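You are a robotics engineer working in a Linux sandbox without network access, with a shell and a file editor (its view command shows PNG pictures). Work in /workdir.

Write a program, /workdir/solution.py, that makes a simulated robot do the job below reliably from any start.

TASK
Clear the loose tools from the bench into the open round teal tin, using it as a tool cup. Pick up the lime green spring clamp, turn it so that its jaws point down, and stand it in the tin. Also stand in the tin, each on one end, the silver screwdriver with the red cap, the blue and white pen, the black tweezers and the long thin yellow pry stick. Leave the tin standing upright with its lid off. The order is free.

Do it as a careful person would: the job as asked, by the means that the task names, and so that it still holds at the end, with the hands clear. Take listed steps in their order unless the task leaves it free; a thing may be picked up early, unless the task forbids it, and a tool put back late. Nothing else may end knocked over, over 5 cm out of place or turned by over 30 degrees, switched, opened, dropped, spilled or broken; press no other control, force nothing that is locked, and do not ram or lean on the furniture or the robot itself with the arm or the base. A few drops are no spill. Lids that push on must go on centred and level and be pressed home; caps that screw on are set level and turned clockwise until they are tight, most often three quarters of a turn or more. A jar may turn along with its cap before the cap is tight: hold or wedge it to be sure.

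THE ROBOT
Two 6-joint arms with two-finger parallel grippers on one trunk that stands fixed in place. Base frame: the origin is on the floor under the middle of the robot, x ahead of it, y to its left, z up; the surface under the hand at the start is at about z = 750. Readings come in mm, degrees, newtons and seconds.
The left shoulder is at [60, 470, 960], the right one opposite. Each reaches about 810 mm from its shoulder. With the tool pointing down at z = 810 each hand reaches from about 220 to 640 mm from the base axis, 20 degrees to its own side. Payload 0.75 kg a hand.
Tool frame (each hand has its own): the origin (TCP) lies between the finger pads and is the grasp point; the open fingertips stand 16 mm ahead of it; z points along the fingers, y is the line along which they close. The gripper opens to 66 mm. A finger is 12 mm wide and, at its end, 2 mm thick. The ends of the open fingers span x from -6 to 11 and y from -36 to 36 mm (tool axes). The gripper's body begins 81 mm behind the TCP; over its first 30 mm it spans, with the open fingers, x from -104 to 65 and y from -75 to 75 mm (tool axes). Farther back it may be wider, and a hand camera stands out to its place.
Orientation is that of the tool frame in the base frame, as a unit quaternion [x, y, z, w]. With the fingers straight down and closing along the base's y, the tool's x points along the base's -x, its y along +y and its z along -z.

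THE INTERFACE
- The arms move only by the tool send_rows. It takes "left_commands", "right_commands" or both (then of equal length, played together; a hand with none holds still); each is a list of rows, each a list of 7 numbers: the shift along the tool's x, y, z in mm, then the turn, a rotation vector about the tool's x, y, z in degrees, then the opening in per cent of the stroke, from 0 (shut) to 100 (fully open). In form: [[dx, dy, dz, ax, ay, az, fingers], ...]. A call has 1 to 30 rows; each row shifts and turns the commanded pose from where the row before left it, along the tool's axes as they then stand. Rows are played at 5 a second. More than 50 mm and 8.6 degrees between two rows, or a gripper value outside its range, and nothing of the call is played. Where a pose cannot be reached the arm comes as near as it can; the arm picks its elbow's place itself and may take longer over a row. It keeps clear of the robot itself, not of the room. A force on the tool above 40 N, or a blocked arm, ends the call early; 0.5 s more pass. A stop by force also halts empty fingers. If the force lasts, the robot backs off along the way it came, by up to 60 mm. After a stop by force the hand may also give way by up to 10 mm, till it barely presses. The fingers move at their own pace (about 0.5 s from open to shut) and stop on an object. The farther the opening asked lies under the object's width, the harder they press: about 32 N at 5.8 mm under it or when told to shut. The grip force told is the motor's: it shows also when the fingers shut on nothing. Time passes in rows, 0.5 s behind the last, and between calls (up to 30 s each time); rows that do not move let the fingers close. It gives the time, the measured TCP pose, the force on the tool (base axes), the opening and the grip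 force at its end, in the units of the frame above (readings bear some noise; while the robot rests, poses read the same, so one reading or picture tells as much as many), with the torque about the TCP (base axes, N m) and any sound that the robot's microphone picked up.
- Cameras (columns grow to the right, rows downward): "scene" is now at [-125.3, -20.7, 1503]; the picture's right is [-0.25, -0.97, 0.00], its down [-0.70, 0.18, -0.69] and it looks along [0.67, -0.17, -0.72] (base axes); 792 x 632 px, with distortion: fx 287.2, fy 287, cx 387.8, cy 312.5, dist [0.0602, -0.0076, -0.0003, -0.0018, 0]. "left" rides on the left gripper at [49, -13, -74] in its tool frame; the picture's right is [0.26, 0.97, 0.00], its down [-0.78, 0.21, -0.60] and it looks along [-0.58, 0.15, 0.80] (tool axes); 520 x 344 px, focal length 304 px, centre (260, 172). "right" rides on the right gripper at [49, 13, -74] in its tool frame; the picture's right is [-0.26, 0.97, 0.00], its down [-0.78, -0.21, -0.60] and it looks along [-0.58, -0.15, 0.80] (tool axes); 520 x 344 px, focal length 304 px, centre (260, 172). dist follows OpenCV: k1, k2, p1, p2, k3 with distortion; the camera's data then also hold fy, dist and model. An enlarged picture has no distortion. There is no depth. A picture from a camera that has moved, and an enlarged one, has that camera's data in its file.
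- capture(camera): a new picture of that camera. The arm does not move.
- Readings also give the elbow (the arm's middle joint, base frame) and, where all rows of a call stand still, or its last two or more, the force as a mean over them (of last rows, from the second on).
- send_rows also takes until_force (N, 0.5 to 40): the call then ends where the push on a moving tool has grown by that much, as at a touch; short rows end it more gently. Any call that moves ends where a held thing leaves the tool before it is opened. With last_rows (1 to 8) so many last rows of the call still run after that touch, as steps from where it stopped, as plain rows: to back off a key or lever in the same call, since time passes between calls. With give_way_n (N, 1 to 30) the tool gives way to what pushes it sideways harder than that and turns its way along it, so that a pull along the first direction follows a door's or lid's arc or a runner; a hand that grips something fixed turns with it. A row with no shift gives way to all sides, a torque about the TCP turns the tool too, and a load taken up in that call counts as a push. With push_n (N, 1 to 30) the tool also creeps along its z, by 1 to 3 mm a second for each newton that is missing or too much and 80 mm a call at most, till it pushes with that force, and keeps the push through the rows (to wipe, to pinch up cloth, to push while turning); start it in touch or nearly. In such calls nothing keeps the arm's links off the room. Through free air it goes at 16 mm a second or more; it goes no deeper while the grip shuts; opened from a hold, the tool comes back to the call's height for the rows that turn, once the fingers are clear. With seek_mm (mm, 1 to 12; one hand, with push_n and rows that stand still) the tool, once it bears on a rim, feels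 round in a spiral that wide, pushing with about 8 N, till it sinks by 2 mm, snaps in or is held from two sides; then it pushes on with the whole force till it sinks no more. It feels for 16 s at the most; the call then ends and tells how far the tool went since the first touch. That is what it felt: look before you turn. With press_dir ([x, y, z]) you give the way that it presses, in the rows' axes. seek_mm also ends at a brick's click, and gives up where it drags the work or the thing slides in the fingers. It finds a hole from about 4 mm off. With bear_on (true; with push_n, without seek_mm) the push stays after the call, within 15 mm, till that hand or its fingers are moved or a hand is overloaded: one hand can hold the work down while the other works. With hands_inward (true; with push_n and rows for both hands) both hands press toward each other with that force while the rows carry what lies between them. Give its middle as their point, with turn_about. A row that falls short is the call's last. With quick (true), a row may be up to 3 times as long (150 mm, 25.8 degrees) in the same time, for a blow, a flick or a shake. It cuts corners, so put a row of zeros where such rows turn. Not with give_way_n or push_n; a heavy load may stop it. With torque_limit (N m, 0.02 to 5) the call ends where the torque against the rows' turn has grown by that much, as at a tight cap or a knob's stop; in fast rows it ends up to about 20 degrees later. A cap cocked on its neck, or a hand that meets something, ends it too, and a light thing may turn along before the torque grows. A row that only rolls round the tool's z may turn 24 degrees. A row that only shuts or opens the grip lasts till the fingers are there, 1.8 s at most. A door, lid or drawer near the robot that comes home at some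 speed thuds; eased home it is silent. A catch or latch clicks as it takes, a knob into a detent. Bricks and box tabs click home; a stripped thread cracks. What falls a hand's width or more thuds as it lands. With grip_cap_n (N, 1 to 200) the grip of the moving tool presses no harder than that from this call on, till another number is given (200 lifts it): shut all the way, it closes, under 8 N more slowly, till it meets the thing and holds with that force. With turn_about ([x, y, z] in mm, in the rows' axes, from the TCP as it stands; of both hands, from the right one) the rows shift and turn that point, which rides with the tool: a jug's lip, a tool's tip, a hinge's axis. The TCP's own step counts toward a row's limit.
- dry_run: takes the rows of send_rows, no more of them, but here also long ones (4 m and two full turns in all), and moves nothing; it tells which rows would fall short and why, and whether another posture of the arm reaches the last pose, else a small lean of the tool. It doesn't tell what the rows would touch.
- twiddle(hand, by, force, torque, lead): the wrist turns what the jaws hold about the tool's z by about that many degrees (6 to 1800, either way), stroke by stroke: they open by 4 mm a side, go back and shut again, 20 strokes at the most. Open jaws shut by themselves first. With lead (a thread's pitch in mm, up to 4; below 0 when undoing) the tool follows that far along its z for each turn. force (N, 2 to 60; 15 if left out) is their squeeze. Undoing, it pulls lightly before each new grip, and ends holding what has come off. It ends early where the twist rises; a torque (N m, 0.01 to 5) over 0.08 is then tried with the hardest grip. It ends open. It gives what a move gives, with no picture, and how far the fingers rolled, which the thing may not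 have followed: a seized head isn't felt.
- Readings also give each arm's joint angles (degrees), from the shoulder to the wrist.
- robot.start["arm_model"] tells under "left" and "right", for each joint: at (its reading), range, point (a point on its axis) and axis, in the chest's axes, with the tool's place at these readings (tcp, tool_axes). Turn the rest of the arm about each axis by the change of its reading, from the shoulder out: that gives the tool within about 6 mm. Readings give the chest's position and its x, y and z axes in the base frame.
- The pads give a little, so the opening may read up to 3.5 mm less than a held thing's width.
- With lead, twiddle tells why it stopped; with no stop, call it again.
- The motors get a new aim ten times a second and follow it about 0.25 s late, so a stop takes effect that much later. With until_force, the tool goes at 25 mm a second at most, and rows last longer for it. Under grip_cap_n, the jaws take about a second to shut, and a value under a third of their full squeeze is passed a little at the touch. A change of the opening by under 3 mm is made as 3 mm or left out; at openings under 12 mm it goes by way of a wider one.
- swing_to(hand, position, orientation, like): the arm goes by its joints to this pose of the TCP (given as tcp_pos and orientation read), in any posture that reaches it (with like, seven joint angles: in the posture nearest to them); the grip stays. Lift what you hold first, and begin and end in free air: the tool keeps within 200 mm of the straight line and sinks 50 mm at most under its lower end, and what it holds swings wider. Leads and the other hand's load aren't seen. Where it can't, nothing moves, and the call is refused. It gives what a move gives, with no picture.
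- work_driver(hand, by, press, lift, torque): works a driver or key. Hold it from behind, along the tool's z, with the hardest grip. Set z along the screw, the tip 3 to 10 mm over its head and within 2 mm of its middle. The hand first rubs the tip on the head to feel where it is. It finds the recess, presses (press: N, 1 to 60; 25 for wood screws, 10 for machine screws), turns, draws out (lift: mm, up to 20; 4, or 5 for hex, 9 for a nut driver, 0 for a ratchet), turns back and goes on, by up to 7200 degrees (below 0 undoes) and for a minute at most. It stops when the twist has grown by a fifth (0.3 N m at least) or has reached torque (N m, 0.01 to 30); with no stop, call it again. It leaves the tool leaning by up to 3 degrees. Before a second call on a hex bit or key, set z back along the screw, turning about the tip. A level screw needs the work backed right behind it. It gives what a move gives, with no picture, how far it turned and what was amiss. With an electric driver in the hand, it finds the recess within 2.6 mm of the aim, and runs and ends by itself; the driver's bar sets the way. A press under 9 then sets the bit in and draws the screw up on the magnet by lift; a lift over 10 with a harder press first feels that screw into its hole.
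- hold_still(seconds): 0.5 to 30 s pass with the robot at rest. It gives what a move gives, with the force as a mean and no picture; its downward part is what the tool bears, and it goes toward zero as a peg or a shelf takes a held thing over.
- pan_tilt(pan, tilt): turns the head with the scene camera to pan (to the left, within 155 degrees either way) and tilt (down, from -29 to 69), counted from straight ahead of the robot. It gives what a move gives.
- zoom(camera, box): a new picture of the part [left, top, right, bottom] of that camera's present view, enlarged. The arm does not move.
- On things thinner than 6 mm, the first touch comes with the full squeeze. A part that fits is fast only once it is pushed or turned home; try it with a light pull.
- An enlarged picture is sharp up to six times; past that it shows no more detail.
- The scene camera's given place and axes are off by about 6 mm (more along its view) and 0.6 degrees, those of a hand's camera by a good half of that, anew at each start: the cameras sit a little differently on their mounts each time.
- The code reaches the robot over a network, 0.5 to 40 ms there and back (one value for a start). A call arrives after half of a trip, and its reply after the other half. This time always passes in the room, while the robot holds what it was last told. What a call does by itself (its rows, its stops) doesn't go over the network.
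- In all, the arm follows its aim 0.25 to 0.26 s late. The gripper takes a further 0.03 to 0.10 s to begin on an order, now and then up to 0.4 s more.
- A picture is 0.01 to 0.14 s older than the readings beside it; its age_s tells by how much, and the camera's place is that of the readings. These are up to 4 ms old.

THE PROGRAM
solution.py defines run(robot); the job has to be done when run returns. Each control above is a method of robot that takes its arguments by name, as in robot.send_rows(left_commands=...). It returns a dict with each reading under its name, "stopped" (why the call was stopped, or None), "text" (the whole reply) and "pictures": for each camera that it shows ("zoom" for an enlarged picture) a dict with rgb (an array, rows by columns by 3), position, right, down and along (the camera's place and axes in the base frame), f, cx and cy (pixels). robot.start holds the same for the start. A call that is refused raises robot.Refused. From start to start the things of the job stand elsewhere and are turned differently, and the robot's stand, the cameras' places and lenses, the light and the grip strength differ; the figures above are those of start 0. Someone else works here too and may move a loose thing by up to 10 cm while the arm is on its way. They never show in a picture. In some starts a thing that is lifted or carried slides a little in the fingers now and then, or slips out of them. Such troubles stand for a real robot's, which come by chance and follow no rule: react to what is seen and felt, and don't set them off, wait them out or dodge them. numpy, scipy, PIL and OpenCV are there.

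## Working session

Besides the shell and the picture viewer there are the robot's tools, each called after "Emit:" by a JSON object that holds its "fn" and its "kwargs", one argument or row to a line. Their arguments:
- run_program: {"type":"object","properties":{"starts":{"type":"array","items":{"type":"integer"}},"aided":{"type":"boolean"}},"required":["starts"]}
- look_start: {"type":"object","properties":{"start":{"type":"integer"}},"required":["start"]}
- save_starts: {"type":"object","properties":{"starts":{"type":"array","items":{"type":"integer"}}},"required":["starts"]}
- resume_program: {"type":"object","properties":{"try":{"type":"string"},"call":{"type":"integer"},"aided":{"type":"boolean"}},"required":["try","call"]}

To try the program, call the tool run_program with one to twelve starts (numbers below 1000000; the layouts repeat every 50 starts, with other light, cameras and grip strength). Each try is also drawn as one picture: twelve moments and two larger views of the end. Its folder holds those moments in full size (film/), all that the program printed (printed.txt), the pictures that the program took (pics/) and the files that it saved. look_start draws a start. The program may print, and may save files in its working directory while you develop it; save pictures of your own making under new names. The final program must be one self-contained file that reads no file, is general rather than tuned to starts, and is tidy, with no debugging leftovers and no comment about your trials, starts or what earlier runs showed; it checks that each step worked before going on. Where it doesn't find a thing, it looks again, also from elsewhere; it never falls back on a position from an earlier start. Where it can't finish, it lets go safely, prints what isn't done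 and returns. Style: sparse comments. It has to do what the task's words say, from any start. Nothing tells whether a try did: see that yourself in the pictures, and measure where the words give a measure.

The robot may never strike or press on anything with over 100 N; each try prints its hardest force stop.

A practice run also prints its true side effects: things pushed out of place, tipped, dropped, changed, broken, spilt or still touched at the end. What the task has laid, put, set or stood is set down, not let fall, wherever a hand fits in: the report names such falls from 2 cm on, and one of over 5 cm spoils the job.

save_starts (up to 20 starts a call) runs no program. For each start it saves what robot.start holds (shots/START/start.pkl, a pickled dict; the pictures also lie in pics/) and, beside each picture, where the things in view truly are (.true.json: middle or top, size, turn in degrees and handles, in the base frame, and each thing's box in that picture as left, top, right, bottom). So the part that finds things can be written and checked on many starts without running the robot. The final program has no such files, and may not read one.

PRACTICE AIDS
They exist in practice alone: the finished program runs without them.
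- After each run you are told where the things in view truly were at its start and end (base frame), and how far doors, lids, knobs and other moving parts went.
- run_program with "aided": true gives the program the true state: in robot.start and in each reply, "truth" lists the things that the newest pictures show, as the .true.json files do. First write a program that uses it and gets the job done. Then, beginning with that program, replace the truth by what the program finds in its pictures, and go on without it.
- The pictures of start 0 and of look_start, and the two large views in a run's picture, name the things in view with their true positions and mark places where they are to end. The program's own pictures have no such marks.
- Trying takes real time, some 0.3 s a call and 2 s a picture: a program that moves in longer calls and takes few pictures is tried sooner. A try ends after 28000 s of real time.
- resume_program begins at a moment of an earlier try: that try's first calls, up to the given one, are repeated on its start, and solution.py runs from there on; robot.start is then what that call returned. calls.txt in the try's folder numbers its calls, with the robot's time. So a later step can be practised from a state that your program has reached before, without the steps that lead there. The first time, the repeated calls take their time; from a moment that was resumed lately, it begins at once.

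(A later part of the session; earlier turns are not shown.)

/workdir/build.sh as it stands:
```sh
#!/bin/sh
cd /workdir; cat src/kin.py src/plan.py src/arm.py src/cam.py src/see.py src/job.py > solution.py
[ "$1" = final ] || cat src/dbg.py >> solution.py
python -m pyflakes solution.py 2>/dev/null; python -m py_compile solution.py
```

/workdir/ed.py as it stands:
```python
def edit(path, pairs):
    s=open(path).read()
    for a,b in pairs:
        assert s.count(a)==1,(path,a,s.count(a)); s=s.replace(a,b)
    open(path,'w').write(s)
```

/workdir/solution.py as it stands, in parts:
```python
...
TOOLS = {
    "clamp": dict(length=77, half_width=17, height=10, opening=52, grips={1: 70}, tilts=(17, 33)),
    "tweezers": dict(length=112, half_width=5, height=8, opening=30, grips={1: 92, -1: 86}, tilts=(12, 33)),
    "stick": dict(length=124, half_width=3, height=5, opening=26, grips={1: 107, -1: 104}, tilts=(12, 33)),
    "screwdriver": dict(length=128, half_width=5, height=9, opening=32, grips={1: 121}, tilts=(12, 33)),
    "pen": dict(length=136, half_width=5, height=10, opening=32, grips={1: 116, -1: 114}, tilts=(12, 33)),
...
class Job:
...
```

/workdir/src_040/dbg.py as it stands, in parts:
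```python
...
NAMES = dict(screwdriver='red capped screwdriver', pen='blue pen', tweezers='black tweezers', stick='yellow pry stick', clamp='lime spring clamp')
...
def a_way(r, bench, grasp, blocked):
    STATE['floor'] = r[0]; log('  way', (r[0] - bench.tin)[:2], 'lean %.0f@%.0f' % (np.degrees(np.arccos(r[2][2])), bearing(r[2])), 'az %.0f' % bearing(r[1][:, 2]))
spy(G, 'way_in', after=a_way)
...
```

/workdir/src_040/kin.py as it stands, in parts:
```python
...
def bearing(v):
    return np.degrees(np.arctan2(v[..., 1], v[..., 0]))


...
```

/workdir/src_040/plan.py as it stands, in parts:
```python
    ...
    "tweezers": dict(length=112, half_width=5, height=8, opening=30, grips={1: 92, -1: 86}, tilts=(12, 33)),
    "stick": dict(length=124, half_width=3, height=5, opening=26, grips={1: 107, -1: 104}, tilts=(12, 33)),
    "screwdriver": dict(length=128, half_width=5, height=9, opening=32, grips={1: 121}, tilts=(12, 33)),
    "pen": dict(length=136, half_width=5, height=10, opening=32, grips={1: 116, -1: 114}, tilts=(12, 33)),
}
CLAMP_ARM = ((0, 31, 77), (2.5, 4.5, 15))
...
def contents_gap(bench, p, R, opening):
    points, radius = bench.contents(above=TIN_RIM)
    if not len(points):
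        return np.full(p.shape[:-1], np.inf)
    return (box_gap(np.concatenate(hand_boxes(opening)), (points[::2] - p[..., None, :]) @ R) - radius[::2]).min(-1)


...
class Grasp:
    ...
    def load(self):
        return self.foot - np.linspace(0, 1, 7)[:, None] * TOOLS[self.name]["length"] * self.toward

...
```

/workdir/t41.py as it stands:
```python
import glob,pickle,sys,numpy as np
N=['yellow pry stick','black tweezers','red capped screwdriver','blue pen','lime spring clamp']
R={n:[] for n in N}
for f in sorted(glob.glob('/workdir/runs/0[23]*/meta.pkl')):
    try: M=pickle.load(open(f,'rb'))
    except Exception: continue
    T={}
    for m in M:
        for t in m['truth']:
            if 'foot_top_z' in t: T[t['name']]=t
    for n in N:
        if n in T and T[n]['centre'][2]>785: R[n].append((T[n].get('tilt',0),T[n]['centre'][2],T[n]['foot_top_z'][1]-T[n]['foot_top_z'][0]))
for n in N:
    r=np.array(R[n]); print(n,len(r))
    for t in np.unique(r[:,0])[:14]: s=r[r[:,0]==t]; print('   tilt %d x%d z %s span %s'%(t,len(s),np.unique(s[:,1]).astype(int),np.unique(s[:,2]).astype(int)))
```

```bash
cd /workdir && for d in runs/03[5-8]_* runs/030_* runs/029_*; do [ -f $d/log.txt ] && echo -n "$d "; done; echo; cat > t42.py <<'EOF'
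"""Per stood tool: planned foot and lean, the fits seen afterwards, and the true end height."""
import glob,pickle,sys,re,numpy as np
NM=dict(screwdriver='red capped screwdriver', pen='blue pen', tweezers='black tweezers', stick='yellow pry stick', clamp='lime spring clamp')
LEN=dict(screwdriver=128,pen=136,tweezers=112,stick=124,clamp=77)
for d in sys.argv[1:]:
    try: M=pickle.load(open(d+'/meta.pkl','rb'))
    except Exception: continue
    Z={n:[] for n in NM}
    for m in M:
        for t in m['truth']:
            for n in NM:
                if t['name']==NM[n] and 'foot_top_z' in t and t['centre'][2]>785 and t['foot_top_z'][0]<775: Z[n].append((m['n'],t))
    name=None; way={}; seen={n:[] for n in NM}; at={}
    for l in open(d+'/log.txt'):
        w=l.split()
        if len(w)<2: continue
        if w[1]=='PICK': name=w[2]
        if w[1]=='way': way[name]=' '.join(w[2:])
        if w[1]=='DOWN': at[name]=int(w[0]); seen[name]=[]
        if w[1]=='in': seen[w[2]].append(' '.join(w[4:]))
    print(d)
    for n in NM:
        z=[t for k,t in Z[n] if k>at.get(n,1e9)]
        span=[t['foot_top_z'][1]-t['foot_top_z'][0] for t in z]
        print('  %-5s'%n[:5], way.get(n), '|', seen[n][:1], seen[n][-1:], 'z',[t['centre'][2] for t in z[:1]+z[-1:]])
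EOF
python t42.py runs/035_* runs/036_* | head -130
```

```text
runs/035_start111 runs/035_start114 runs/035_start116 runs/035_start118 runs/036_start119 runs/036_start120 runs/036_start121 runs/036_start122 runs/036_start123 runs/036_start124 runs/036_start125 runs/036_start160 runs/036_start161 runs/036_start162 runs/037_start121 runs/037_start126 runs/037_start127 runs/037_start128 runs/037_start129 runs/037_start130 runs/037_start131 runs/037_start132 runs/037_start133 runs/037_start167 runs/038_start121 runs/038_start151 runs/038_start156 runs/038_start169 runs/038_start171 runs/038_start176 runs/038_start178 runs/038_start179 runs/038_start180 runs/038_start182 runs/029_start26 runs/029_start27 runs/029_start28 runs/029_start29 runs/029_start30 runs/029_start31 runs/029_start32 runs/029_start33 
runs/035_start111
  screw [-5.0 10.0] lean 15@0 az -64 | ['[-22.3 8.7 4.5] lean 37@-12'] ['[-23.5 5.0 3.8] lean 41@-5'] z [802.0, 802.0]
  pen   [-2.5 17.5] lean 10@-15 az -62 | ['[-14.3 15.3 3.0] lean 30@-10'] ['[-20.2 12.4 5.7] lean 33@-6'] z [811.0, 811.0]
  tweez [-5.0 0.0] lean 20@0 az -68 | ['[23.9 2.3 0.0] lean 36@-158'] ['[15.4 4.4 -0.5] lean 13@-23'] z []
  stick [-5.0 0.0] lean 10@0 az -63 | ['[-20.7 -1.4 4.3] lean 39@-8'] ['[-16.1 2.4 1.0] lean 34@-15'] z [802.0, 805.0]
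  clamp [0.7 -2.9] lean 0@0 az -76 | ['[-20.5 -5.6 7.5] lean 22@-15'] ['[-20.5 -5.6 7.5] lean 22@-15'] z []
runs/035_start114
  screw [0.0 20.0] lean 5@-30 az -69 | ['[-23.2 -1.2 3.7] lean 32@20'] ['[-23.9 -1.1 1.8] lean 35@19'] z []
  pen   [-17.5 -10.0] lean 5@90 az -61 | ['[-17.5 -16.1 0.4] lean 31@78'] ['[-17.5 -16.1 0.4] lean 31@78'] z []
  tweez [-10.0 12.5] lean 15@0 az -64 | ['[-12.5 12.3 4.3] lean 36@-24'] ['[-11.6 13.4 0.9] lean 32@-28'] z [801.0, 802.0]
  stick [-20.0 0.0] lean 10@0 az -63 | ['[-22.4 -0.1 1.6] lean 31@8'] ['[-23.3 2.9 0.4] lean 33@23'] z [806.0, 806.0]
  clamp [1.1 -2.8] lean 0@0 az -68 | ['[0.2 -0.5 4.4] lean 16@-68'] ['[-0.8 -1.5 5.2] lean 16@-71'] z [792.0, 792.0]
runs/035_start116
  screw [0.0 20.0] lean 5@-30 az -69 | ['[-14.4 17.7 3.2] lean 31@-19'] ['[-16.9 17.0 2.5] lean 38@-25'] z []
  pen   [0.0 20.0] lean 5@-30 az 69 | ['[-1.8 20.7 5.3] lean 21@-34'] ['[-1.8 20.7 5.3] lean 21@-34'] z [818.0, 818.0]
  tweez [-7.5 12.5] lean 15@0 az -63 | ['[-17.5 3.7 -1.1] lean 33@-8'] ['[-21.6 10.4 7.5] lean 34@-31'] z [799.0, 799.0]
  stick [-7.5 17.5] lean 10@0 az -62 | ['[-14.7 16.5 4.2] lean 35@-15'] ['[-21.2 13.0 3.6] lean 36@-29'] z []
  clamp [1.1 -2.8] lean 0@0 az -68 | ['[3.6 -3.2 4.7] lean 12@-83'] ['[-8.0 -13.6 4.5] lean 1@-19'] z [792.0, 793.0]
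runs/035_start118
  screw [-10.0 -15.0] lean 5@0 az -61 | ['[-22.1 -6.8 2.5] lean 36@2'] ['[-22.0 -4.8 3.3] lean 36@15'] z []
  pen   [-5.0 -17.5] lean 5@15 az 77 | ['[-14.8 -19.3 3.7] lean 28@10'] ['[-14.8 -19.3 3.7] lean 28@10'] z [815.0, 815.0]
  tweez [-12.5 -10.0] lean 10@-30 az -70 | ['[-8.0 -8.3 6.8] lean 22@-23'] ['[-13.4 -9.7 13.1] lean 32@9'] z []
  stick [-20.0 0.0] lean 10@-15 az -71 | ['[-22.8 0.5 5.3] lean 37@-9'] ['[-23.5 2.0 0.8] lean 36@16'] z [801.0, 803.0]
  clamp [0.3 3.0] lean 0@0 az 84 | ['[-0.1 -0.5 11.7] lean 18@94'] ['[2.4 9.6 10.0] lean 10@134'] z [792.0, 791.0]
runs/036_start119
  screw [-12.5 -12.5] lean 10@-15 az 71 | ['[-23.6 -4.4 3.9] lean 32@-25'] ['[-21.1 -0.3 0.8] lean 34@-26'] z []
  pen   [-12.5 -12.5] lean 5@-30 az 69 | ['[-23.9 -2.1 3.1] lean 29@-31'] ['[-23.9 -2.1 3.1] lean 29@-31'] z []
  tweez [-10.0 -12.5] lean 10@0 az -71 | ['[-23.6 -3.7 1.7] lean 37@-16'] ['[-17.4 15.5 2.3] lean 36@-36'] z []
  stick [10.0 -12.5] lean 15@60 az -63 | ['[13.9 -19.1 4.5] lean 37@116'] ['[14.9 -18.6 5.7] lean 38@117'] z []
  clamp [0.3 3.0] lean 0@0 az 83 | ['[0.8 -1.3 8.1] lean 19@103'] ['[9.6 9.9 8.6] lean 15@146'] z []
runs/036_start120
  screw [-2.5 17.5] lean 5@-15 az -71 | ['[-21.1 11.5 6.3] lean 36@-0'] ['[-18.8 9.1 2.4] lean 32@-5'] z []
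  pen   [-2.5 20.0] lean 5@-15 az 86 | ['[-4.9 22.0 4.0] lean 18@-18'] ['[-4.9 22.0 4.0] lean 18@-18'] z []
  tweez [-5.0 7.5] lean 10@0 az -64 | ['[-10.3 2.3 0.7] lean 29@-5'] ['[-22.2 5.0 1.1] lean 33@-18'] z []
  stick [-7.5 17.5] lean 10@0 az -62 | ['[-20.3 12.8 4.9] lean 37@-5'] ['[-21.4 4.9 -0.0] lean 35@-6'] z []
  clamp [1.1 -2.8] lean 0@0 az -69 | ['[1.8 -6.3 3.8] lean 9@-60'] ['[-3.6 -7.1 4.4] lean 9@-78'] z []
runs/036_start121
  screw [-10.0 -15.0] lean 5@0 az 70 | ['[-23.2 -6.4 3.8] lean 34@-6'] ['[-22.7 -0.4 0.7] lean 33@-31'] z []
  pen   [-5.0 -17.5] lean 5@15 az 61 | ['[-22.0 -12.8 3.1] lean 28@-6'] ['[-23.1 -5.6 -0.3] lean 32@-21'] z []
  tweez [-5.0 0.0] lean 10@0 az -70 | ['[-2.3 17.9 3.8] lean 28@-30'] ['[0.4 23.7 5.6] lean 29@-52'] z []
  stick [-7.5 0.0] lean 10@0 az -87 | ['[-22.5 1.1 3.4] lean 36@-22'] ['[-22.8 3.7 -0.0] lean 9@-99'] z []
  clamp [0.3 -3.0] lean 0@0 az -83 | ['[-12.6 0.8 2.4] lean 10@-62'] ['[-9.9 7.9 3.7] lean 15@-77'] z []
runs/036_start122
  screw [-17.5 10.0] lean 10@-90 az 62 | ['[-3.7 21.7 7.1] lean 37@-106'] ['[0.7 21.7 3.4] lean 36@-113'] z []
  pen   [-5.0 -17.5] lean 5@0 az 70 | ['[-16.6 -17.4 1.7] lean 26@-7'] ['[-16.6 -17.4 1.7] lean 26@-7'] z []
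  tweez [-17.5 -5.0] lean 10@-15 az -79 | ['[-19.1 1.8 5.8] lean 38@-25'] ['[-20.2 7.9 2.6] lean 38@-25'] z []
  stick [-12.5 -15.0] lean 10@-15 az -79 | ['[-19.7 -7.6 17.4] lean 44@-19'] ['[-24.8 -2.0 1.0] lean 36@-18'] z []
  clamp [1.1 2.8] lean 0@0 az 68 | ['[-0.1 -1.6 4.4] lean 18@69'] ['[15.1 1.9 8.1] lean 14@123'] z []
runs/036_start123
  screw [-15.0 10.0] lean 5@-90 az -76 | ['[-11.3 19.9 1.5] lean 36@-74'] ['[-15.2 13.5 0.0] lean 33@-75'] z []
  pen   [-5.0 -17.5] lean 10@0 az 63 | ['[-14.8 -17.9 -0.5] lean 28@2'] ['[-14.8 -17.9 -0.5] lean 28@2'] z []
  tweez [-17.5 -2.5] lean 10@-15 az -71 | ['[-18.7 -7.4 0.7] lean 33@-13'] ['[-22.8 -7.4 1.2] lean 36@-2'] z []
  stick [-20.0 5.0] lean 5@0 az -70 | ['[-18.1 2.2 1.0] lean 37@-14'] ['[-23.3 5.7 3.8] lean 39@-10'] z []
  clamp [1.5 2.6] lean 0@0 az 59 | ['[2.9 -5.4 7.9] lean 19@83'] ['[5.7 1.3 4.4] lean 10@85'] z []
runs/036_start124
  screw [-17.5 10.0] lean 5@30 az -62 | ['[-23.1 8.4 5.8] lean 35@2'] ['[-21.4 8.2 3.9] lean 34@-1'] z []
  pen   [0.0 20.0] lean 5@-30 az -62 | ['[4.4 23.6 0.2] lean 7@-35'] ['[4.4 23.6 0.2] lean 7@-35'] z []
  tweez [-15.0 10.0] lean 10@0 az -66 | ['[-16.0 7.8 5.0] lean 26@-24'] ['[-7.8 6.8 -2.3] lean 29@-18'] z []
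  stick [-2.5 17.5] lean 10@-15 az -63 | ['[-11.5 17.7 0.8] lean 34@-21'] ['[-9.3 13.6 2.1] lean 30@-18'] z []
  clamp [1.1 -2.8] lean 0@0 az -68 | ['[-0.1 1.2 6.4] lean 19@-76'] ['[-9.1 0.3 8.7] lean 20@-63'] z []
runs/036_start125
  screw [-17.5 10.0] lean 10@-90 az -83 | ['[-12.5 16.6 3.9] lean 35@-78'] ['[-7.2 18.7 2.9] lean 35@-84'] z []
  pen   [10.0 -15.0] lean 10@60 az 77 | ['[-5.6 -23.3 2.8] lean 32@42'] ['[-5.6 -23.3 2.8] lean 32@42'] z []
  tweez [-5.0 -17.5] lean 10@15 az -71 | ['[-4.8 -18.5 -1.2] lean 33@46'] ['[10.4 -9.5 -0.9] lean 21@63'] z []
  stick [-17.5 -7.5] lean 5@0 az -69 | ['[-19.3 -4.4 0.0] lean 24@-29'] ['[-24.2 -4.3 2.1] lean 36@-22'] z []
  clamp [0.3 3.0] lean 0@0 az 84 | ['[-0.4 0.2 8.8] lean 14@105'] ['[13.0 4.7 9.8] lean 20@144'] z []
runs/036_start160
  screw [-5.0 -17.5] lean 10@15 az -70 | ['[-5.2 -23.0 5.2] lean 19@64'] ['[-8.7 -22.3 4.6] lean 32@74'] z []
  pen   [-20.0 -2.5] lean 5@-45 az 78 | ['[-24.0 4.1 3.0] lean 29@-53'] ['[-24.0 4.1 3.0] lean 29@-53'] z []
  tweez [-10.0 -15.0] lean 10@0 az -71 | ['[-9.7 0.5 -0.2] lean 30@-10'] ['[-17.1 1.8 1.0] lean 34@9'] z []
  stick [-10.0 -12.5] lean 10@0 az -70 | ['[-21.1 -13.4 3.9] lean 37@8'] ['[-16.0 -12.4 -0.3] lean 34@21'] z []
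  clamp [0.3 3.0] lean 0@0 az 85 | ['[0.4 -2.8 7.1] lean 18@104'] ['[-1.7 7.4 3.1] lean 10@74'] z []
runs/036_start161
  screw [-2.5 17.5] lean 5@-15 az -61 | ['[-15.9 11.4 0.9] lean 32@-5'] ['[-19.4 10.1 3.3] lean 34@-2'] z []
  pen   [-15.0 -12.5] lean 5@90 az -61 | ['[-10.2 -21.7 4.8] lean 31@102'] ['[-10.2 -21.7 4.8] lean 31@102'] z []
  tweez [-7.5 7.5] lean 10@0 az -62 | ['[-8.1 17.1 -0.2] lean 28@-22'] ['[-22.3 -0.1 1.2] lean 32@-0'] z []
  stick [-17.5 2.5] lean 10@0 az -64 | ['[-20.9 2.1 0.7] lean 27@-2'] ['[-22.8 1.0 2.8] lean 28@-3'] z []
  clamp [1.1 -2.8] lean 0@0 az -68 | ['[1.1 -2.3 4.9] lean 14@-71'] ['[-0.8 -2.6 6.2] lean 16@-54'] z []
runs/036_start162
  screw [-20.0 -2.5] lean 5@60 az -61 | ['[-6.6 -22.5 5.2] lean 35@100'] ['[-7.5 -22.8 7.0] lean 35@101'] z []
  pen   [0.0 20.0] lean 10@-30 az -90 | ['[-10.0 20.6 5.3] lean 27@-25'] ['[-10.0 20.6 5.3] lean 27@-25'] z []
  tweez [-7.5 15.0] lean 10@0 az -62 | ['[-11.7 18.8 0.6] lean 32@-28'] ['[-14.6 18.0 -0.5] lean 34@-20'] z []
  stick [-20.0 2.5] lean 5@0 az -62 | ['[-22.9 10.0 2.2] lean 33@-19'] ['[-22.7 9.1 0.7] lean 32@-17'] z []
  clamp [0.7 -2.9] lean 0@0 az -76 | ['[-0.5 -0.4 4.5] lean 17@-69'] ['[1.6 0.1 6.3] lean 15@-75'] z []
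```

```bash
cd /workdir && python -c "import mujoco" 2>&1 | tail -1; python - <<'EOF'
import pickle
M=pickle.load(open('runs/035_start111/meta.pkl','rb'))
last={}
for m in M:
    for t in m['truth']: last[t['name']]=t
for n,t in last.items():
    if any(k in n for k in ('stick','tweez','tin','screwd','pen','clamp')): print(t)
EOF
python t41.py | head -60; cat src/inject2.py
```

```text
{'name': 'lime spring clamp', 'centre': [518.0, 109.0, 793.0], 'size': [76.0, 17.0, 10.0], 'yaw': -7.0, 'tilt': 103, 'foot_top_z': [754.0, 832.0]}
{'name': 'teal tin', 'centre': [530.0, 126.0, 781.0], 'size': [60.0, 60.0, 62.0], 'yaw': -163.0, 'tilt': 0, 'foot_top_z': [750.0, 812.0]}
{'name': 'red capped screwdriver', 'centre': [542.0, 128.0, 802.0], 'size': [120.0, 9.0, 9.0], 'yaw': -10.0, 'tilt': 60, 'foot_top_z': [751.0, 852.0]}
{'name': 'blue pen', 'centre': [548.0, 136.0, 811.0], 'size': [136.0, 10.0, 10.0], 'yaw': 169.0, 'tilt': 67, 'foot_top_z': [750.0, 872.0]}
{'name': 'black tweezers', 'centre': [612.0, 130.0, 811.0], 'size': [112.0, 6.0, 8.0], 'yaw': 8.0, 'tilt': 5, 'foot_top_z': [802.0, 819.0]}
{'name': 'yellow pry stick', 'centre': [547.0, 120.0, 805.0], 'size': [124.0, 5.0, 5.0], 'yaw': -18.0, 'tilt': 59, 'foot_top_z': [753.0, 856.0]}
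{'name': 'teal tin lid', 'centre': [550.0, 380.0, 755.0], 'size': [65.0, 64.0, 11.0], 'yaw': -90.0, 'tilt': 0, 'foot_top_z': [750.0, 761.0]}
{'name': 'black tweezers leg', 'centre': [612.0, 125.0, 811.0], 'moves': 'turns', 'axis': [0.08, 0.02, 1.0], 'pivot': [571.0, 122.0, 814.0], 'now': -0.0, 'shut_open': [0.0, 4.0]}
{'name': 'clamp arm', 'centre': [531.0, 119.0, 789.0], 'moves': 'turns', 'axis': [0.53, -0.82, -0.23], 'pivot': [520.0, 119.0, 786.0], 'now': -0.0, 'shut_open': [0.0, 28.0]}
{'name': 'red capped screwdriver swivel', 'centre': [582.0, 121.0, 852.0], 'moves': 'turns', 'axis': [0.61, -0.11, 0.78], 'pivot': [584.0, 120.0, 856.0], 'now': 1.4, 'shut_open': [0.0, 360.0]}
{'name': 'heating plate switch', 'centre': [663.0, 310.0, 782.0], 'moves': 'turns', 'axis': [0.0, 1.0, 0.0], 'pivot': [665.0, 310.0, 782.0], 'now': -9.0, 'shut_open': [-9.0, 9.0]}
{'name': 'heating plate', 'centre': [735.0, 230.0, 784.0], 'size': [200.0, 140.0, 69.0], 'yaw': -90.0, 'tilt': 0, 'foot_top_z': [750.0, 819.0]}
yellow pry stick 48
   tilt 52 x1 z [803] span [101]
   tilt 58 x1 z [808] span [108]
   tilt 59 x1 z [805] span [103]
   tilt 60 x1 z [806] span [106]
   tilt 61 x1 z [807] span [108]
   tilt 62 x2 z [807 810] span [108 112]
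   tilt 63 x3 z [803 805] span [102 103 104]
   tilt 64 x1 z [807] span [108]
   tilt 65 x1 z [802] span [100]
   tilt 68 x1 z [806] span [107]
   tilt 70 x2 z [806] span [106 107]
   tilt 72 x2 z [804 806] span [103 106]
   tilt 74 x1 z [802] span [99]
   tilt 75 x1 z [810] span [113]
black tweezers 50
   tilt 5 x1 z [811] span [17]
   tilt 51 x7 z [798] span [92]
   tilt 52 x6 z [798 799] span [93 94]
   tilt 53 x4 z [799 800] span [94 95]
   tilt 54 x3 z [799] span [94 95]
   tilt 55 x2 z [800 802] span [96]
   tilt 57 x1 z [802] span [97]
   tilt 60 x1 z [800] span [95]
   tilt 65 x1 z [804] span [100]
   tilt 68 x1 z [803] span [98]
   tilt 79 x3 z [800 802 804] span [94 95 96]
   tilt 81 x1 z [801] span [92]
   tilt 84 x1 z [799] span [94]
   tilt 85 x1 z [798] span [92]
red capped screwdriver 48
   tilt 33 x1 z [792] span [72]
   tilt 52 x1 z [802] span [100]
   tilt 53 x1 z [802] span [101]
   tilt 55 x1 z [803] span [103]
   tilt 57 x1 z [804] span [105]
   tilt 58 x2 z [802 803] span [103]
   tilt 59 x1 z [802] span [103]
   tilt 60 x2 z [802 803] span [101 104]
   tilt 61 x1 z [804] span [105]
   tilt 62 x1 z [802] span [102]
   tilt 63 x2 z [802] span [102]
   tilt 64 x1 z [802] span [102]
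   tilt 66 x2 z [802 803] span [102 103]
   tilt 72 x1 z [802] span [102]
blue pen 46
   tilt 56 x1 z [811] span [119]
   tilt 65 x1 z [814] span [126]
   tilt 66 x1 z [813] span [124]
   tilt 67 x1 z [811] span [122]
   tilt 68 x2 z [812] span [122 123]
   tilt 70 x1 z [814] span [126]
   tilt 71 x1 z [813] span [124]
   tilt 72 x3 z [815 816] span [125 127 130]
   tilt 73 x2 z [812 815] span [122 128]
   tilt 74 x2 z [812 817] span [123 131]
   tilt 75 x1 z [820] span [134]
   tilt 76 x1 z [816] span [130]
   tilt 79 x1 z [814] span [126]
   tilt 80 x2 z [812 813] span [122 124]

# ---- injected troubles (practice only)
_measure = Job.measure_hold
def measure_hold(job, grasp, earlier, spot, off, askew):
    if 'drops' not in STATE:
        rng = np.random.default_rng(int(abs(job.robot.start['left_tcp_pos'][0]) * 10))
        STATE['drops'] = dict(zip(rng.permutation(list(TOOLS))[:2], (12, 3)))
        log('TROUBLES', STATE['drops'])
    if STATE['drops'].get(grasp.name) == off:
        del STATE['drops'][grasp.name]; arm = job.arms[grasp.hand]
        log('INJECT over tin', off); arm.grip(24 + arm.width, 4); arm.grip(0, 4)
    return _measure(job, grasp, earlier, spot, off, askew)
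Job.measure_hold = measure_hold
```

```bash
cd /workdir && cat > src/only.py <<'EOF'

# ---- one tool only (practice only)
ONLY = "stick"
_survey = Job.survey
def survey(job):
    if 'end' not in STATE:
        STATE['end'] = (1, -1)[int(abs(job.robot.start['left_tcp_pos'][0]) * 10) % 2]
        TOOLS[ONLY]['grips'] = {STATE['end']: TOOLS[ONLY]['grips'][STATE['end']]}
        print('end', STATE['end'])
    ok = _survey(job)
    job.misses.update({n: 6 for n in TOOLS if n != ONLY})
    return ok
Job.survey = survey
Job.report = lambda job: print([t for t in TRUTH if t['name'] == NAMES[ONLY]])
_lines = free_lines
def free_lines(bench, name, blocked):
    foot, lean, rise, cost = _lines(bench, name, blocked)
    return foot, lean, rise, cost + 0.5 * np.abs(foot[:, 1] - bench.tin[1])
EOF
./build.sh && cat src/only.py >> solution.py && python -m py_compile solution.py
```

```text
(no output)
```

Emit:
{"fn": "run_program", "kwargs": {
  "starts": [1,2,3,4,5,6],
  "aided": true
}}

```text
start 1: the program ran to its end; ended at 91 s after 81 calls; force stops 0; side effects: none; picture: runs/043_start1/film.png
truly, at the start (base frame, mm): lime spring clamp middle [441.0, -138.0, 755.0], turned -114.0 degrees; teal tin top [442.0, 89.0, 754.0], turned -42.0 degrees; red capped screwdriver middle [372.0, 162.0, 755.0], turned 94.0 degrees; blue pen middle [512.0, -139.0, 755.0], turned 79.0 degrees; black tweezers middle [470.0, 291.0, 754.0], turned -86.0 degrees; yellow pry stick middle [426.0, 308.0, 752.0], turned 110.0 degrees; clamp arm middle [426.0, -131.0, 755.0], turned to -0.0 degrees (shut 0.0, open 28.0); teal tin middle [442.0, 89.0, 781.0], turned -42.0 degrees; red capped screwdriver swivel middle [368.0, 227.0, 755.0], turned to -0.0 degrees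 (shut 0.0, open 360.0); black tweezers leg middle [466.0, 291.0, 754.0], turned to -0.0 degrees (shut 0.0, open 4.0); teal tin lid middle [550.0, 380.0, 755.0], turned -90.0 degrees; glue brush middle [620.0, -62.0, 754.0], turned -90.0 degrees; test button middle [645.0, 25.0, 773.0], slid to -0.0 (shut 0.0, open 2.0); heating plate switch middle [663.0, 310.0, 782.0], turned to -9.0 degrees (shut -9.0, open 9.0); heat dial middle [653.0, 164.0, 779.0], turned to 0.0 degrees (shut 0.0, open 180.0); logic board middle [635.0, -160.0, 751.0], turned -86.0 degrees
truly, at the end (base frame, mm): lime spring clamp middle [441.0, -138.0, 755.0], turned -114.0 degrees; teal tin top [439.0, 89.0, 754.0], turned -42.0 degrees; red capped screwdriver middle [372.0, 162.0, 755.0], turned 94.0 degrees; blue pen middle [512.0, -139.0, 755.0], turned 79.0 degrees; black tweezers middle [470.0, 291.0, 754.0], turned -86.0 degrees; yellow pry stick middle [454.0, 87.0, 802.0], turned -3.0 degrees; squeezed glue tube middle [498.0, 644.0, 757.0], turned -90.0 degrees; black tweezers leg middle [466.0, 291.0, 754.0], turned to -0.0 degrees (shut 0.0, open 4.0); teal tin lid middle [550.0, 380.0, 755.0], turned -90.0 degrees; red capped screwdriver swivel middle [368.0, 227.0, 755.0], turned to -0.0 degrees (shut 0.0, open 360.0); blue test board middle [623.0, 544.0, 757.0], turned -45.0 degrees; pink pick middle [592.0, 670.0, 761.0], turned -28.0 degrees; curing button middle [670.0, -440.0, 813.0], slid to -0.0 (shut 0.0, open 2.0); right white box middle [592.0, 681.0, 778.0], turned -93.0 degrees; shielded earpiece speaker middle [647.0, 380.0, 754.0], turned -88.0 degrees; removed phone display middle [624.0, 719.0, 807.0], turned -128.0 degrees
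truly, parts that move: clamp arm turns from 0 (shut) to 28 (open) degrees: -0 at the start, -0 to -0 on the way, -0 at the end; red capped screwdriver swivel turns from 0 (shut) to 360 (open) degrees: -0 at the start, -0 to -0 on the way, -0 at the end; black tweezers leg turns from 0 (shut) to 4 (open) degrees: -0 at the start, -0 to -0 on the way, -0 at the end; test button slides from 0 (shut) to 2 (open) mm: -0 at the start, -0 to -0 on the way, -0 at the end; heating plate switch turns from -9 (shut) to 9 (open) degrees: -9 at the start, -9 to -9 on the way, -9 at the end; heat dial turns from 0 (shut) to 180 (open) degrees: 0 at the start, 0 to 0 on the way, 0 at the end; curing button slides from 0 (shut) to 2 (open) mm: -0 at the start, -0 to -0 on the way, -0 at the end
end 1
[{'name': 'yellow pry stick', 'centre': [454.0, 87.0, 802.0], 'size': [124.0, 5.0, 5.0], 'yaw': -3.0, 'tilt': 65, 'foot_top_z': [752.0, 851.0]}]

start 2: the program ran to its end; ended at 132 s after 121 calls; force stops 0; side effects: none; picture: runs/043_start2/film.png
truly, at the start (base frame, mm): lime spring clamp middle [543.0, -166.0, 755.0], turned 56.0 degrees; teal tin top [533.0, 45.0, 754.0], turned -128.0 degrees; red capped screwdriver middle [416.0, 32.0, 755.0], turned -27.0 degrees; blue pen middle [391.0, -76.0, 755.0], turned 63.0 degrees; black tweezers middle [406.0, 161.0, 754.0], turned 55.0 degrees; yellow pry stick middle [551.0, 170.0, 752.0], turned -84.0 degrees; black tweezers leg middle [410.0, 158.0, 754.0], turned to -0.0 degrees (shut 0.0, open 4.0); teal tin lid middle [550.0, 280.0, 755.0], turned -90.0 degrees; red capped screwdriver swivel middle [474.0, 3.0, 755.0], turned to -0.0 degrees (shut 0.0, open 360.0); teal tin middle [533.0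, 45.0, 781.0], turned -128.0 degrees; heating plate switch middle [663.0, 210.0, 782.0], turned to -9.0 degrees (shut -9.0, open 9.0); clamp arm middle [556.0, -175.0, 755.0], turned to -0.0 degrees (shut 0.0, open 28.0); shielded earpiece speaker middle [647.0, 280.0, 754.0], turned -88.0 degrees; clear mixed flex bag middle [673.0, 282.0, 754.0]; slim earpiece speaker middle [675.0, 281.0, 753.0], turned -91.0 degrees; heat dial middle [653.0, 64.0, 779.0], turned to 0.0 degrees (shut 0.0, open 180.0)
truly, at the end (base frame, mm): lime spring clamp middle [543.0, -166.0, 755.0], turned 56.0 degrees; teal tin top [533.0, 45.0, 754.0], turned -128.0 degrees; red capped screwdriver middle [416.0, 32.0, 755.0], turned -27.0 degrees; blue pen middle [391.0, -76.0, 755.0], turned 63.0 degrees; black tweezers middle [406.0, 161.0, 754.0], turned 55.0 degrees; yellow pry stick middle [548.0, 43.0, 803.0], turned 171.0 degrees; small glue cap middle [425.0, 579.0, 751.0], turned -90.0 degrees; squeezed glue tube middle [498.0, 544.0, 757.0], turned -90.0 degrees; pink pick middle [592.0, 570.0, 761.0], turned -28.0 degrees; right white box middle [592.0, 581.0, 778.0], turned -93.0 degrees; large foam tray middle [521.0, 698.0, 761.0], turned -95.0 degrees; white tablet frame middle [511.0, 703.0, 753.0], turned -96.0 degrees; removed phone display middle [624.0, 619.0, 807.0], turned -128.0 degrees; purple pick case middle [612.0, 558.0, 758.0], turned -93.0 degrees; teal tin lid middle [550.0, 280.0, 755.0], turned -90.0 degrees; blue test board middle [623.0, 444.0, 757.0], turned -45.0 degrees
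truly, parts that move: black tweezers leg turns from 0 (shut) to 4 (open) degrees: -0 at the start, -0 to -0 on the way, -0 at the end; red capped screwdriver swivel turns from 0 (shut) to 360 (open) degrees: -0 at the start, -0 to -0 on the way, -0 at the end; heating plate switch turns from -9 (shut) to 9 (open) degrees: -9 at the start, -9 to -9 on the way, -9 at the end; clamp arm turns from 0 (shut) to 28 (open) degrees: -0 at the start, -0 to -0 on the way, -0 at the end; heat dial turns from 0 (shut) to 180 (open) degrees: 0 at the start, 0 to 0 on the way, 0 at the end; curing button slides from 0 (shut) to 2 (open) mm: -0 at the start, -0 to -0 on the way, -0 at the end; test button slides from 0 (shut) to 2 (open) mm: -0 at the start, -0 to -0 on the way, -0 at the end
end -1
[{'name': 'yellow pry stick', 'centre': [548.0, 43.0, 803.0], 'size': [124.0, 5.0, 5.0], 'yaw': 171.0, 'tilt': 60, 'foot_top_z': [753.0, 853.0]}]

start 3: the program ran to its end; ended at 106 s after 94 calls; force stops 0; side effects: none; picture: runs/043_start3/film.png
truly, at the start (base frame, mm): lime spring clamp middle [497.0, -146.0, 755.0], turned -34.0 degrees; teal tin top [587.0, 116.0, 754.0], turned 78.0 degrees; red capped screwdriver middle [400.0, 186.0, 755.0], turned 144.0 degrees; blue pen middle [505.0, -41.0, 755.0], turned -165.0 degrees; black tweezers middle [550.0, 230.0, 754.0], turned 142.0 degrees; yellow pry stick middle [427.0, 342.0, 752.0], turned 146.0 degrees; teal tin lid middle [550.0, 330.0, 755.0], turned -90.0 degrees; black tweezers leg middle [553.0, 233.0, 754.0], turned to -0.0 degrees (shut 0.0, open 4.0); clamp arm middle [488.0, -159.0, 755.0], turned to -0.0 degrees (shut 0.0, open 28.0); shielded earpiece speaker middle [647.0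, 330.0, 754.0], turned -88.0 degrees; heating plate switch middle [663.0, 260.0, 782.0], turned to -9.0 degrees (shut -9.0, open 9.0); clear mixed flex bag middle [673.0, 332.0, 754.0]; slim earpiece speaker middle [675.0, 331.0, 753.0], turned -91.0 degrees; blue test board middle [623.0, 494.0, 757.0], turned -45.0 degrees; charging port middle [696.0, 332.0, 754.0], turned 91.0 degrees; teal tin middle [587.0, 116.0, 781.0], turned 78.0 degrees
truly, at the end (base frame, mm): lime spring clamp middle [497.0, -146.0, 755.0], turned -34.0 degrees; teal tin top [587.0, 116.0, 754.0], turned 78.0 degrees; red capped screwdriver middle [400.0, 186.0, 755.0], turned 144.0 degrees; blue pen middle [505.0, -41.0, 755.0], turned -165.0 degrees; black tweezers middle [550.0, 230.0, 754.0], turned 142.0 degrees; yellow pry stick middle [603.0, 117.0, 803.0], turned 178.0 degrees; squeezed glue tube middle [498.0, 594.0, 757.0], turned -90.0 degrees; red capped screwdriver swivel middle [347.0, 224.0, 755.0], turned to -0.1 degrees (shut 0.0, open 360.0); teal tin lid middle [550.0, 330.0, 755.0], turned -90.0 degrees; pink pick middle [592.0, 620.0, 761.0], turned -28.0 degrees; right white box middle [592.0, 631.0, 778.0], turned -93.0 degrees; blue test board middle [623.0, 494.0, 757.0], turned -45.0 degrees; white film scrap middle [522.0, 740.0, 763.0], turned -60.0 degrees; curing button middle [670.0, -490.0, 813.0], slid to -0.0 (shut 0.0, open 2.0); large foam tray middle [521.0, 748.0, 761.0], turned -95.0 degrees; removed phone display middle [624.0, 669.0, 807.0], turned -128.0 degrees
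truly, parts that move: black tweezers leg turns from 0 (shut) to 4 (open) degrees: -0 at the start, -0 to -0 on the way, -0 at the end; clamp arm turns from 0 (shut) to 28 (open) degrees: -0 at the start, -0 to -0 on the way, -0 at the end; heating plate switch turns from -9 (shut) to 9 (open) degrees: -9 at the start, -9 to -9 on the way, -9 at the end; test button slides from 0 (shut) to 2 (open) mm: -0 at the start, -0 to -0 on the way, -0 at the end; heat dial turns from 0 (shut) to 180 (open) degrees: 0 at the start, 0 to 0 on the way, 0 at the end; curing button slides from 0 (shut) to 2 (open) mm: -0 at the start, -0 to -0 on the way, -0 at the end; red capped screwdriver swivel turns from 0 (shut) to 360 (open) degrees: -0.1 at the start, -0.1 to -0.1 on the way, -0.1 at the end
end -1
[{'name': 'yellow pry stick', 'centre': [603.0, 117.0, 803.0], 'size': [124.0, 5.0, 5.0], 'yaw': 178.0, 'tilt': 65, 'foot_top_z': [753.0, 853.0]}]

start 4: the program ran to its end; ended at 93 s after 86 calls; force stops 0; side effects: stick yellow leans, it doesn't stand upright; picture: runs/043_start4/film.png
truly, at the start (base frame, mm): lime spring clamp middle [523.0, -205.0, 755.0], turned -126.0 degrees; teal tin top [555.0, 61.0, 754.0], turned -148.0 degrees; red capped screwdriver middle [405.0, 115.0, 755.0], turned -9.0 degrees; blue pen middle [425.0, -247.0, 755.0], turned 43.0 degrees; black tweezers middle [591.0, 216.0, 754.0], turned 159.0 degrees; yellow pry stick middle [391.0, 343.0, 752.0], turned 45.0 degrees; red capped screwdriver swivel middle [469.0, 105.0, 755.0], turned to -0.0 degrees (shut 0.0, open 360.0); teal tin lid middle [550.0, 330.0, 755.0], turned -90.0 degrees; teal tin middle [555.0, 61.0, 781.0], turned -148.0 degrees;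 black tweezers leg middle [593.0, 220.0, 754.0], turned to -0.0 degrees (shut 0.0, open 4.0); clamp arm middle [510.0, -196.0, 755.0], turned to -0.0 degrees (shut 0.0, open 28.0); heating plate switch middle [663.0, 260.0, 782.0], turned to -9.0 degrees (shut -9.0, open 9.0); heat dial middle [653.0, 114.0, 779.0], turned to 0.0 degrees (shut 0.0, open 180.0); shielded earpiece speaker middle [647.0, 330.0, 754.0], turned -88.0 degrees; clear mixed flex bag middle [673.0, 332.0, 754.0]; slim earpiece speaker middle [675.0, 331.0, 753.0], turned -91.0 degrees
truly, at the end (base frame, mm): lime spring clamp middle [523.0, -205.0, 755.0], turned -126.0 degrees; teal tin top [554.0, 61.0, 754.0], turned -148.0 degrees; red capped screwdriver middle [405.0, 115.0, 755.0], turned -9.0 degrees; blue pen middle [425.0, -247.0, 755.0], turned 43.0 degrees; black tweezers middle [591.0, 216.0, 754.0], turned 159.0 degrees; yellow pry stick middle [569.0, 61.0, 802.0], turned -2.0 degrees; squeezed glue tube middle [498.0, 594.0, 757.0], turned -90.0 degrees; teal tin lid middle [550.0, 330.0, 755.0], turned -90.0 degrees; pink pick middle [592.0, 620.0, 761.0], turned -28.0 degrees; right white box middle [592.0, 631.0, 778.0], turned -93.0 degrees; blue test board middle [623.0, 494.0, 757.0], turned -45.0 degrees; white film scrap middle [522.0, 740.0, 763.0], turned -60.0 degrees; curing button middle [670.0, -490.0, 813.0], slid to -0.0 (shut 0.0, open 2.0); large foam tray middle [521.0, 748.0, 761.0], turned -95.0 degrees; removed phone display middle [624.0, 669.0, 807.0], turned -128.0 degrees; white tablet frame middle [511.0, 753.0, 753.0], turned -96.0 degrees
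truly, parts that move: red capped screwdriver swivel turns from 0 (shut) to 360 (open) degrees: -0 at the start, -0 to -0 on the way, -0 at the end; black tweezers leg turns from 0 (shut) to 4 (open) degrees: -0 at the start, -0 to -0 on the way, -0 at the end; clamp arm turns from 0 (shut) to 28 (open) degrees: -0 at the start, -0 to -0 on the way, -0 at the end; heating plate switch turns from -9 (shut) to 9 (open) degrees: -9 at the start, -9 to -9 on the way, -9 at the end; heat dial turns from 0 (shut) to 180 (open) degrees: 0 at the start, 0 to 0 on the way, 0 at the end; curing button slides from 0 (shut) to 2 (open) mm: -0 at the start, -0 to -0 on the way, -0 at the end; test button slides from 0 (shut) to 2 (open) mm: -0 at the start, -0 to -0 on the way, -0 at the end
end 1
[{'name': 'yellow pry stick', 'centre': [569.0, 61.0, 802.0], 'size': [124.0, 5.0, 5.0], 'yaw': -2.0, 'tilt': 114, 'foot_top_z': [752.0, 851.0]}]

start 5: the program ran to its end; ended at 106 s after 85 calls; force stops 0; side effects: none; picture: runs/043_start5/film.png
truly, at the start (base frame, mm): lime spring clamp middle [509.0, -42.0, 755.0], turned 69.0 degrees; teal tin top [514.0, 92.0, 754.0], turned -104.0 degrees; red capped screwdriver middle [378.0, 159.0, 755.0], turned -64.0 degrees; blue pen middle [437.0, -247.0, 755.0], turned -125.0 degrees; black tweezers middle [581.0, 251.0, 754.0], turned 11.0 degrees; yellow pry stick middle [489.0, 293.0, 752.0], turned 99.0 degrees; teal tin lid middle [550.0, 330.0, 755.0], turned -90.0 degrees; black tweezers leg middle [581.0, 247.0, 754.0], turned to -0.0 degrees (shut 0.0, open 4.0); clamp arm middle [524.0, -47.0, 755.0], turned to -0.0 degrees (shut 0.0, open 28.0); red capped screwdriver swivel middle [406.0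, 101.0, 755.0], turned to -0.0 degrees (shut 0.0, open 360.0); teal tin middle [514.0, 92.0, 781.0], turned -104.0 degrees; heating plate switch middle [663.0, 260.0, 782.0], turned to -9.0 degrees (shut -9.0, open 9.0); shielded earpiece speaker middle [647.0, 330.0, 754.0], turned -88.0 degrees; clear mixed flex bag middle [673.0, 332.0, 754.0]; slim earpiece speaker middle [675.0, 331.0, 753.0], turned -91.0 degrees; heat dial middle [653.0, 114.0, 779.0], turned to 0.0 degrees (shut 0.0, open 180.0)
truly, at the end (base frame, mm): lime spring clamp middle [509.0, -42.0, 755.0], turned 69.0 degrees; teal tin top [514.0, 92.0, 754.0], turned -103.0 degrees; red capped screwdriver middle [378.0, 159.0, 755.0], turned -64.0 degrees; blue pen middle [437.0, -247.0, 755.0], turned -125.0 degrees; black tweezers middle [581.0, 251.0, 754.0], turned 11.0 degrees; yellow pry stick middle [528.0, 90.0, 802.0], turned -9.0 degrees; squeezed glue tube middle [498.0, 594.0, 757.0], turned -90.0 degrees; teal tin lid middle [550.0, 330.0, 755.0], turned -90.0 degrees; pink pick middle [592.0, 620.0, 761.0], turned -28.0 degrees; right white box middle [592.0, 631.0, 778.0], turned -93.0 degrees; blue test board middle [623.0, 494.0, 757.0], turned -45.0 degrees; white film scrap middle [522.0, 740.0, 763.0], turned -60.0 degrees; curing button middle [670.0, -490.0, 813.0], slid to -0.0 (shut 0.0, open 2.0); large foam tray middle [521.0, 748.0, 761.0], turned -95.0 degrees; removed phone display middle [624.0, 669.0, 807.0], turned -128.0 degrees; white tablet frame middle [511.0, 753.0, 753.0], turned -96.0 degrees
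truly, parts that move: black tweezers leg turns from 0 (shut) to 4 (open) degrees: -0 at the start, -0 to -0 on the way, -0 at the end; clamp arm turns from 0 (shut) to 28 (open) degrees: -0 at the start, -0 to -0 on the way, -0 at the end; red capped screwdriver swivel turns from 0 (shut) to 360 (open) degrees: -0 at the start, -0 to -0 on the way, -0 at the end; heating plate switch turns from -9 (shut) to 9 (open) degrees: -9 at the start, -9 to -9 on the way, -9 at the end; heat dial turns from 0 (shut) to 180 (open) degrees: 0 at the start, 0 to 0 on the way, 0 at the end; test button slides from 0 (shut) to 2 (open) mm: -0 at the start, -0 to -0 on the way, -0 at the end; curing button slides from 0 (shut) to 2 (open) mm: -0 at the start, -0 to -0 on the way, -0 at the end
end 1
[{'name': 'yellow pry stick', 'centre': [528.0, 90.0, 802.0], 'size': [124.0, 5.0, 5.0], 'yaw': -9.0, 'tilt': 50, 'foot_top_z': [753.0, 852.0]}]

start 6: the program ran to its end; ended at 90 s after 79 calls; force stops 0; side effects: none; picture: runs/043_start6/film.png
truly, at the start (base frame, mm): lime spring clamp middle [465.0, -92.0, 755.0], turned 150.0 degrees; teal tin top [415.0, 33.0, 754.0], turned 105.0 degrees; red capped screwdriver middle [332.0, 69.0, 755.0], turned 107.0 degrees; blue pen middle [454.0, -213.0, 755.0], turned -81.0 degrees; black tweezers middle [519.0, 162.0, 754.0], turned -34.0 degrees; yellow pry stick middle [390.0, 270.0, 752.0], turned -144.0 degrees; red capped screwdriver swivel middle [313.0, 131.0, 755.0], turned to -0.0 degrees (shut 0.0, open 360.0); teal tin lid middle [500.0, 330.0, 755.0], turned -90.0 degrees; black tweezers leg middle [517.0, 158.0, 754.0], turned to -0.0 degrees (shut 0.0, open 4.0); teal tin middle [415.0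, 33.0, 781.0], turned 105.0 degrees; heating plate switch middle [613.0, 260.0, 782.0], turned to -9.0 degrees (shut -9.0, open 9.0); shielded earpiece speaker middle [597.0, 330.0, 754.0], turned -88.0 degrees; heat dial middle [603.0, 114.0, 779.0], turned to 0.0 degrees (shut 0.0, open 180.0); clear mixed flex bag middle [623.0, 332.0, 754.0]; slim earpiece speaker middle [625.0, 331.0, 753.0], turned -91.0 degrees; clamp arm middle [472.0, -77.0, 755.0], turned to -0.0 degrees (shut 0.0, open 28.0)
truly, at the end (base frame, mm): lime spring clamp middle [465.0, -92.0, 755.0], turned 150.0 degrees; red capped screwdriver middle [332.0, 69.0, 755.0], turned 107.0 degrees; blue pen middle [454.0, -213.0, 755.0], turned -81.0 degrees; black tweezers middle [519.0, 162.0, 754.0], turned -34.0 degrees; yellow pry stick middle [430.0, 33.0, 802.0], turned -9.0 degrees; squeezed glue tube middle [448.0, 594.0, 757.0], turned -90.0 degrees; teal tin lid middle [500.0, 330.0, 755.0], turned -90.0 degrees; pink pick middle [542.0, 620.0, 761.0], turned -28.0 degrees; right white box middle [542.0, 632.0, 778.0], turned -93.0 degrees; blue test board middle [573.0, 494.0, 757.0], turned -44.0 degrees; curing button middle [620.0, -490.0, 813.0], slid to -0.0 (shut 0.0, open 2.0); removed phone display middle [574.0, 669.0, 807.0], turned -128.0 degrees; white film scrap middle [471.0, 740.0, 763.0], turned -60.0 degrees; glue pot lid middle [588.0, -353.0, 766.0], turned -90.0 degrees; large foam tray middle [471.0, 749.0, 761.0], turned -95.0 degrees; white tablet frame middle [461.0, 753.0, 753.0], turned -96.0 degrees
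truly, parts that move: red capped screwdriver swivel turns from 0 (shut) to 360 (open) degrees: -0 at the start, -0 to -0 on the way, -0 at the end; black tweezers leg turns from 0 (shut) to 4 (open) degrees: -0 at the start, -0 to -0 on the way, -0 at the end; heating plate switch turns from -9 (shut) to 9 (open) degrees: -9 at the start, -9 to -9 on the way, -9 at the end; heat dial turns from 0 (shut) to 180 (open) degrees: 0 at the start, 0 to 0 on the way, 0 at the end; clamp arm turns from 0 (shut) to 28 (open) degrees: -0 at the start, -0 to -0 on the way, -0 at the end; curing button slides from 0 (shut) to 2 (open) mm: -0 at the start, -0 to -0 on the way, -0 at the end; test button slides from 0 (shut) to 2 (open) mm: -0 at the start, -0 to -0 on the way, -0 at the end
end 1
[{'name': 'yellow pry stick', 'centre': [430.0, 33.0, 802.0], 'size': [124.0, 5.0, 5.0], 'yaw': -9.0, 'tilt': 62, 'foot_top_z': [752.0, 851.0]}]
```

```bash
cd /workdir && cp -r src src_042 && cat > e43.py <<'EOF'
from ed import edit
stick='''    "stick": dict(length=124, half_width=3, height=5, opening=26, grips={1: 107, -1: 104}, tilts=(12, 33)),\n'''
pen='''    "pen": dict(length=136, half_width=5, height=10, opening=32, grips={1: 116, -1: 114}, tilts=(12, 33)),\n'''
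edit('src/plan.py', [(stick, ''), (pen, pen + stick)])
edit('src/dbg.py', [("""'az %.0f' % bearing(r[1][:, 2]))""", """'az %.0f' % bearing(r[1][:, 2]), 'gap %.0f' % min(99, contents_gap(bench, r[0] - r[1] @ grasp.foot + 3 * r[2], r[1], 12)))""")])
EOF
PYTHONPATH=. python e43.py && ./build.sh && sed -n 1,16p src/plan.py && cat ev.py
```

```text
# ---------------------------------------------------------------- planning

# The head of a tool is its jaws or its point. "grips" gives, for head down (1) and tail down (-1), how far
# above the lower end it is held. They go in by length and are held high, so that the hand stays above the rest.
# The screwdriver is held by its cap, which could otherwise hook over an opened finger.
TOOLS = {
    "clamp": dict(length=77, half_width=17, height=10, opening=52, grips={1: 70}, tilts=(17, 33)),
    "tweezers": dict(length=112, half_width=5, height=8, opening=30, grips={1: 92, -1: 86}, tilts=(12, 33)),
    "screwdriver": dict(length=128, half_width=5, height=9, opening=32, grips={1: 121}, tilts=(12, 33)),
    "pen": dict(length=136, half_width=5, height=10, opening=32, grips={1: 116, -1: 114}, tilts=(12, 33)),
    "stick": dict(length=124, half_width=3, height=5, opening=26, grips={1: 107, -1: 104}, tilts=(12, 33)),
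}
CLAMP_ARM = ((0, 31, 77), (2.5, 4.5, 15))
HANDLE_SPREAD, HANDLE_SPLAY = 13.0, 13.0
"""Anomalies in the logs of tries."""
import sys,re,glob
for d in sys.argv[1:]:
    L=open(d+'/log.txt').read().splitlines(); out=[]; cur=''
    for l in L:
        w=l.split()
        if len(w)<2: continue
        if w[1]=='PICK': cur=w[2][:3]+w[3][0].upper(); out.append(cur)
        elif w[1]=='INJECT': out.append('[[%s %s]]'%(w[0],' '.join(w[2:])))
        elif w[1]=='RELAY': out.append('relay')
        elif w[1]=='SETBACK': out.append('<<%s:%s>>'%(w[0],' '.join(w[2:])))
        elif w[1]=='STOP': out.append('<<%s:STOP %s>>'%(w[0],' '.join(w[6:16])))
        elif w[1]=='NOT': z=float(w[-1].strip(']')); out.append('<%s:notin %s>'%(w[0],'%.0f'%z if z>-500 else 'unseen'))
        elif w[1]=='DOWN': out.append('z%.0f'%float(w[-1].strip(']')))
        elif w[1]=='tight': out.append('<%s:tight %s>'%(w[0],' '.join(w[3:])))
        elif w[1]=='felt' and w[2]=='False' and not (cur[:3]=='cla' and float(l.split(']')[0].split()[-1])<-50): out.append('<%s:nofeel>'%w[0])
        elif w[1]=='held' and float(w[2])<(0.2 if cur[:3]=="scr" else 0.3): out.append('<%s:held %s>'%(w[0],w[2]))
        elif w[1]=='near' and float(w[2])<0.25: out.append('<%s:near %s>'%(w[0],w[2]))
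        elif w[1]=='align' and float(w[2])<0.5: out.append('<%s:align %s>'%(w[0],w[2]))
        elif w[1]=='in' and float(w[3])<(0.7 if w[2]=='clamp' else 0.08): out.append('<%s:%s %s>'%(w[0],w[2][:3],w[3]))
        elif w[1]=='RESYNC': out.append('<%s:resync>'%w[0])
        elif w[1]=='END': out.append(w[2])
        elif w[1].startswith('Traceback'): out.append('<<TRACEBACK>>')
    print(d.split('/')[-1],' '.join(out))
```

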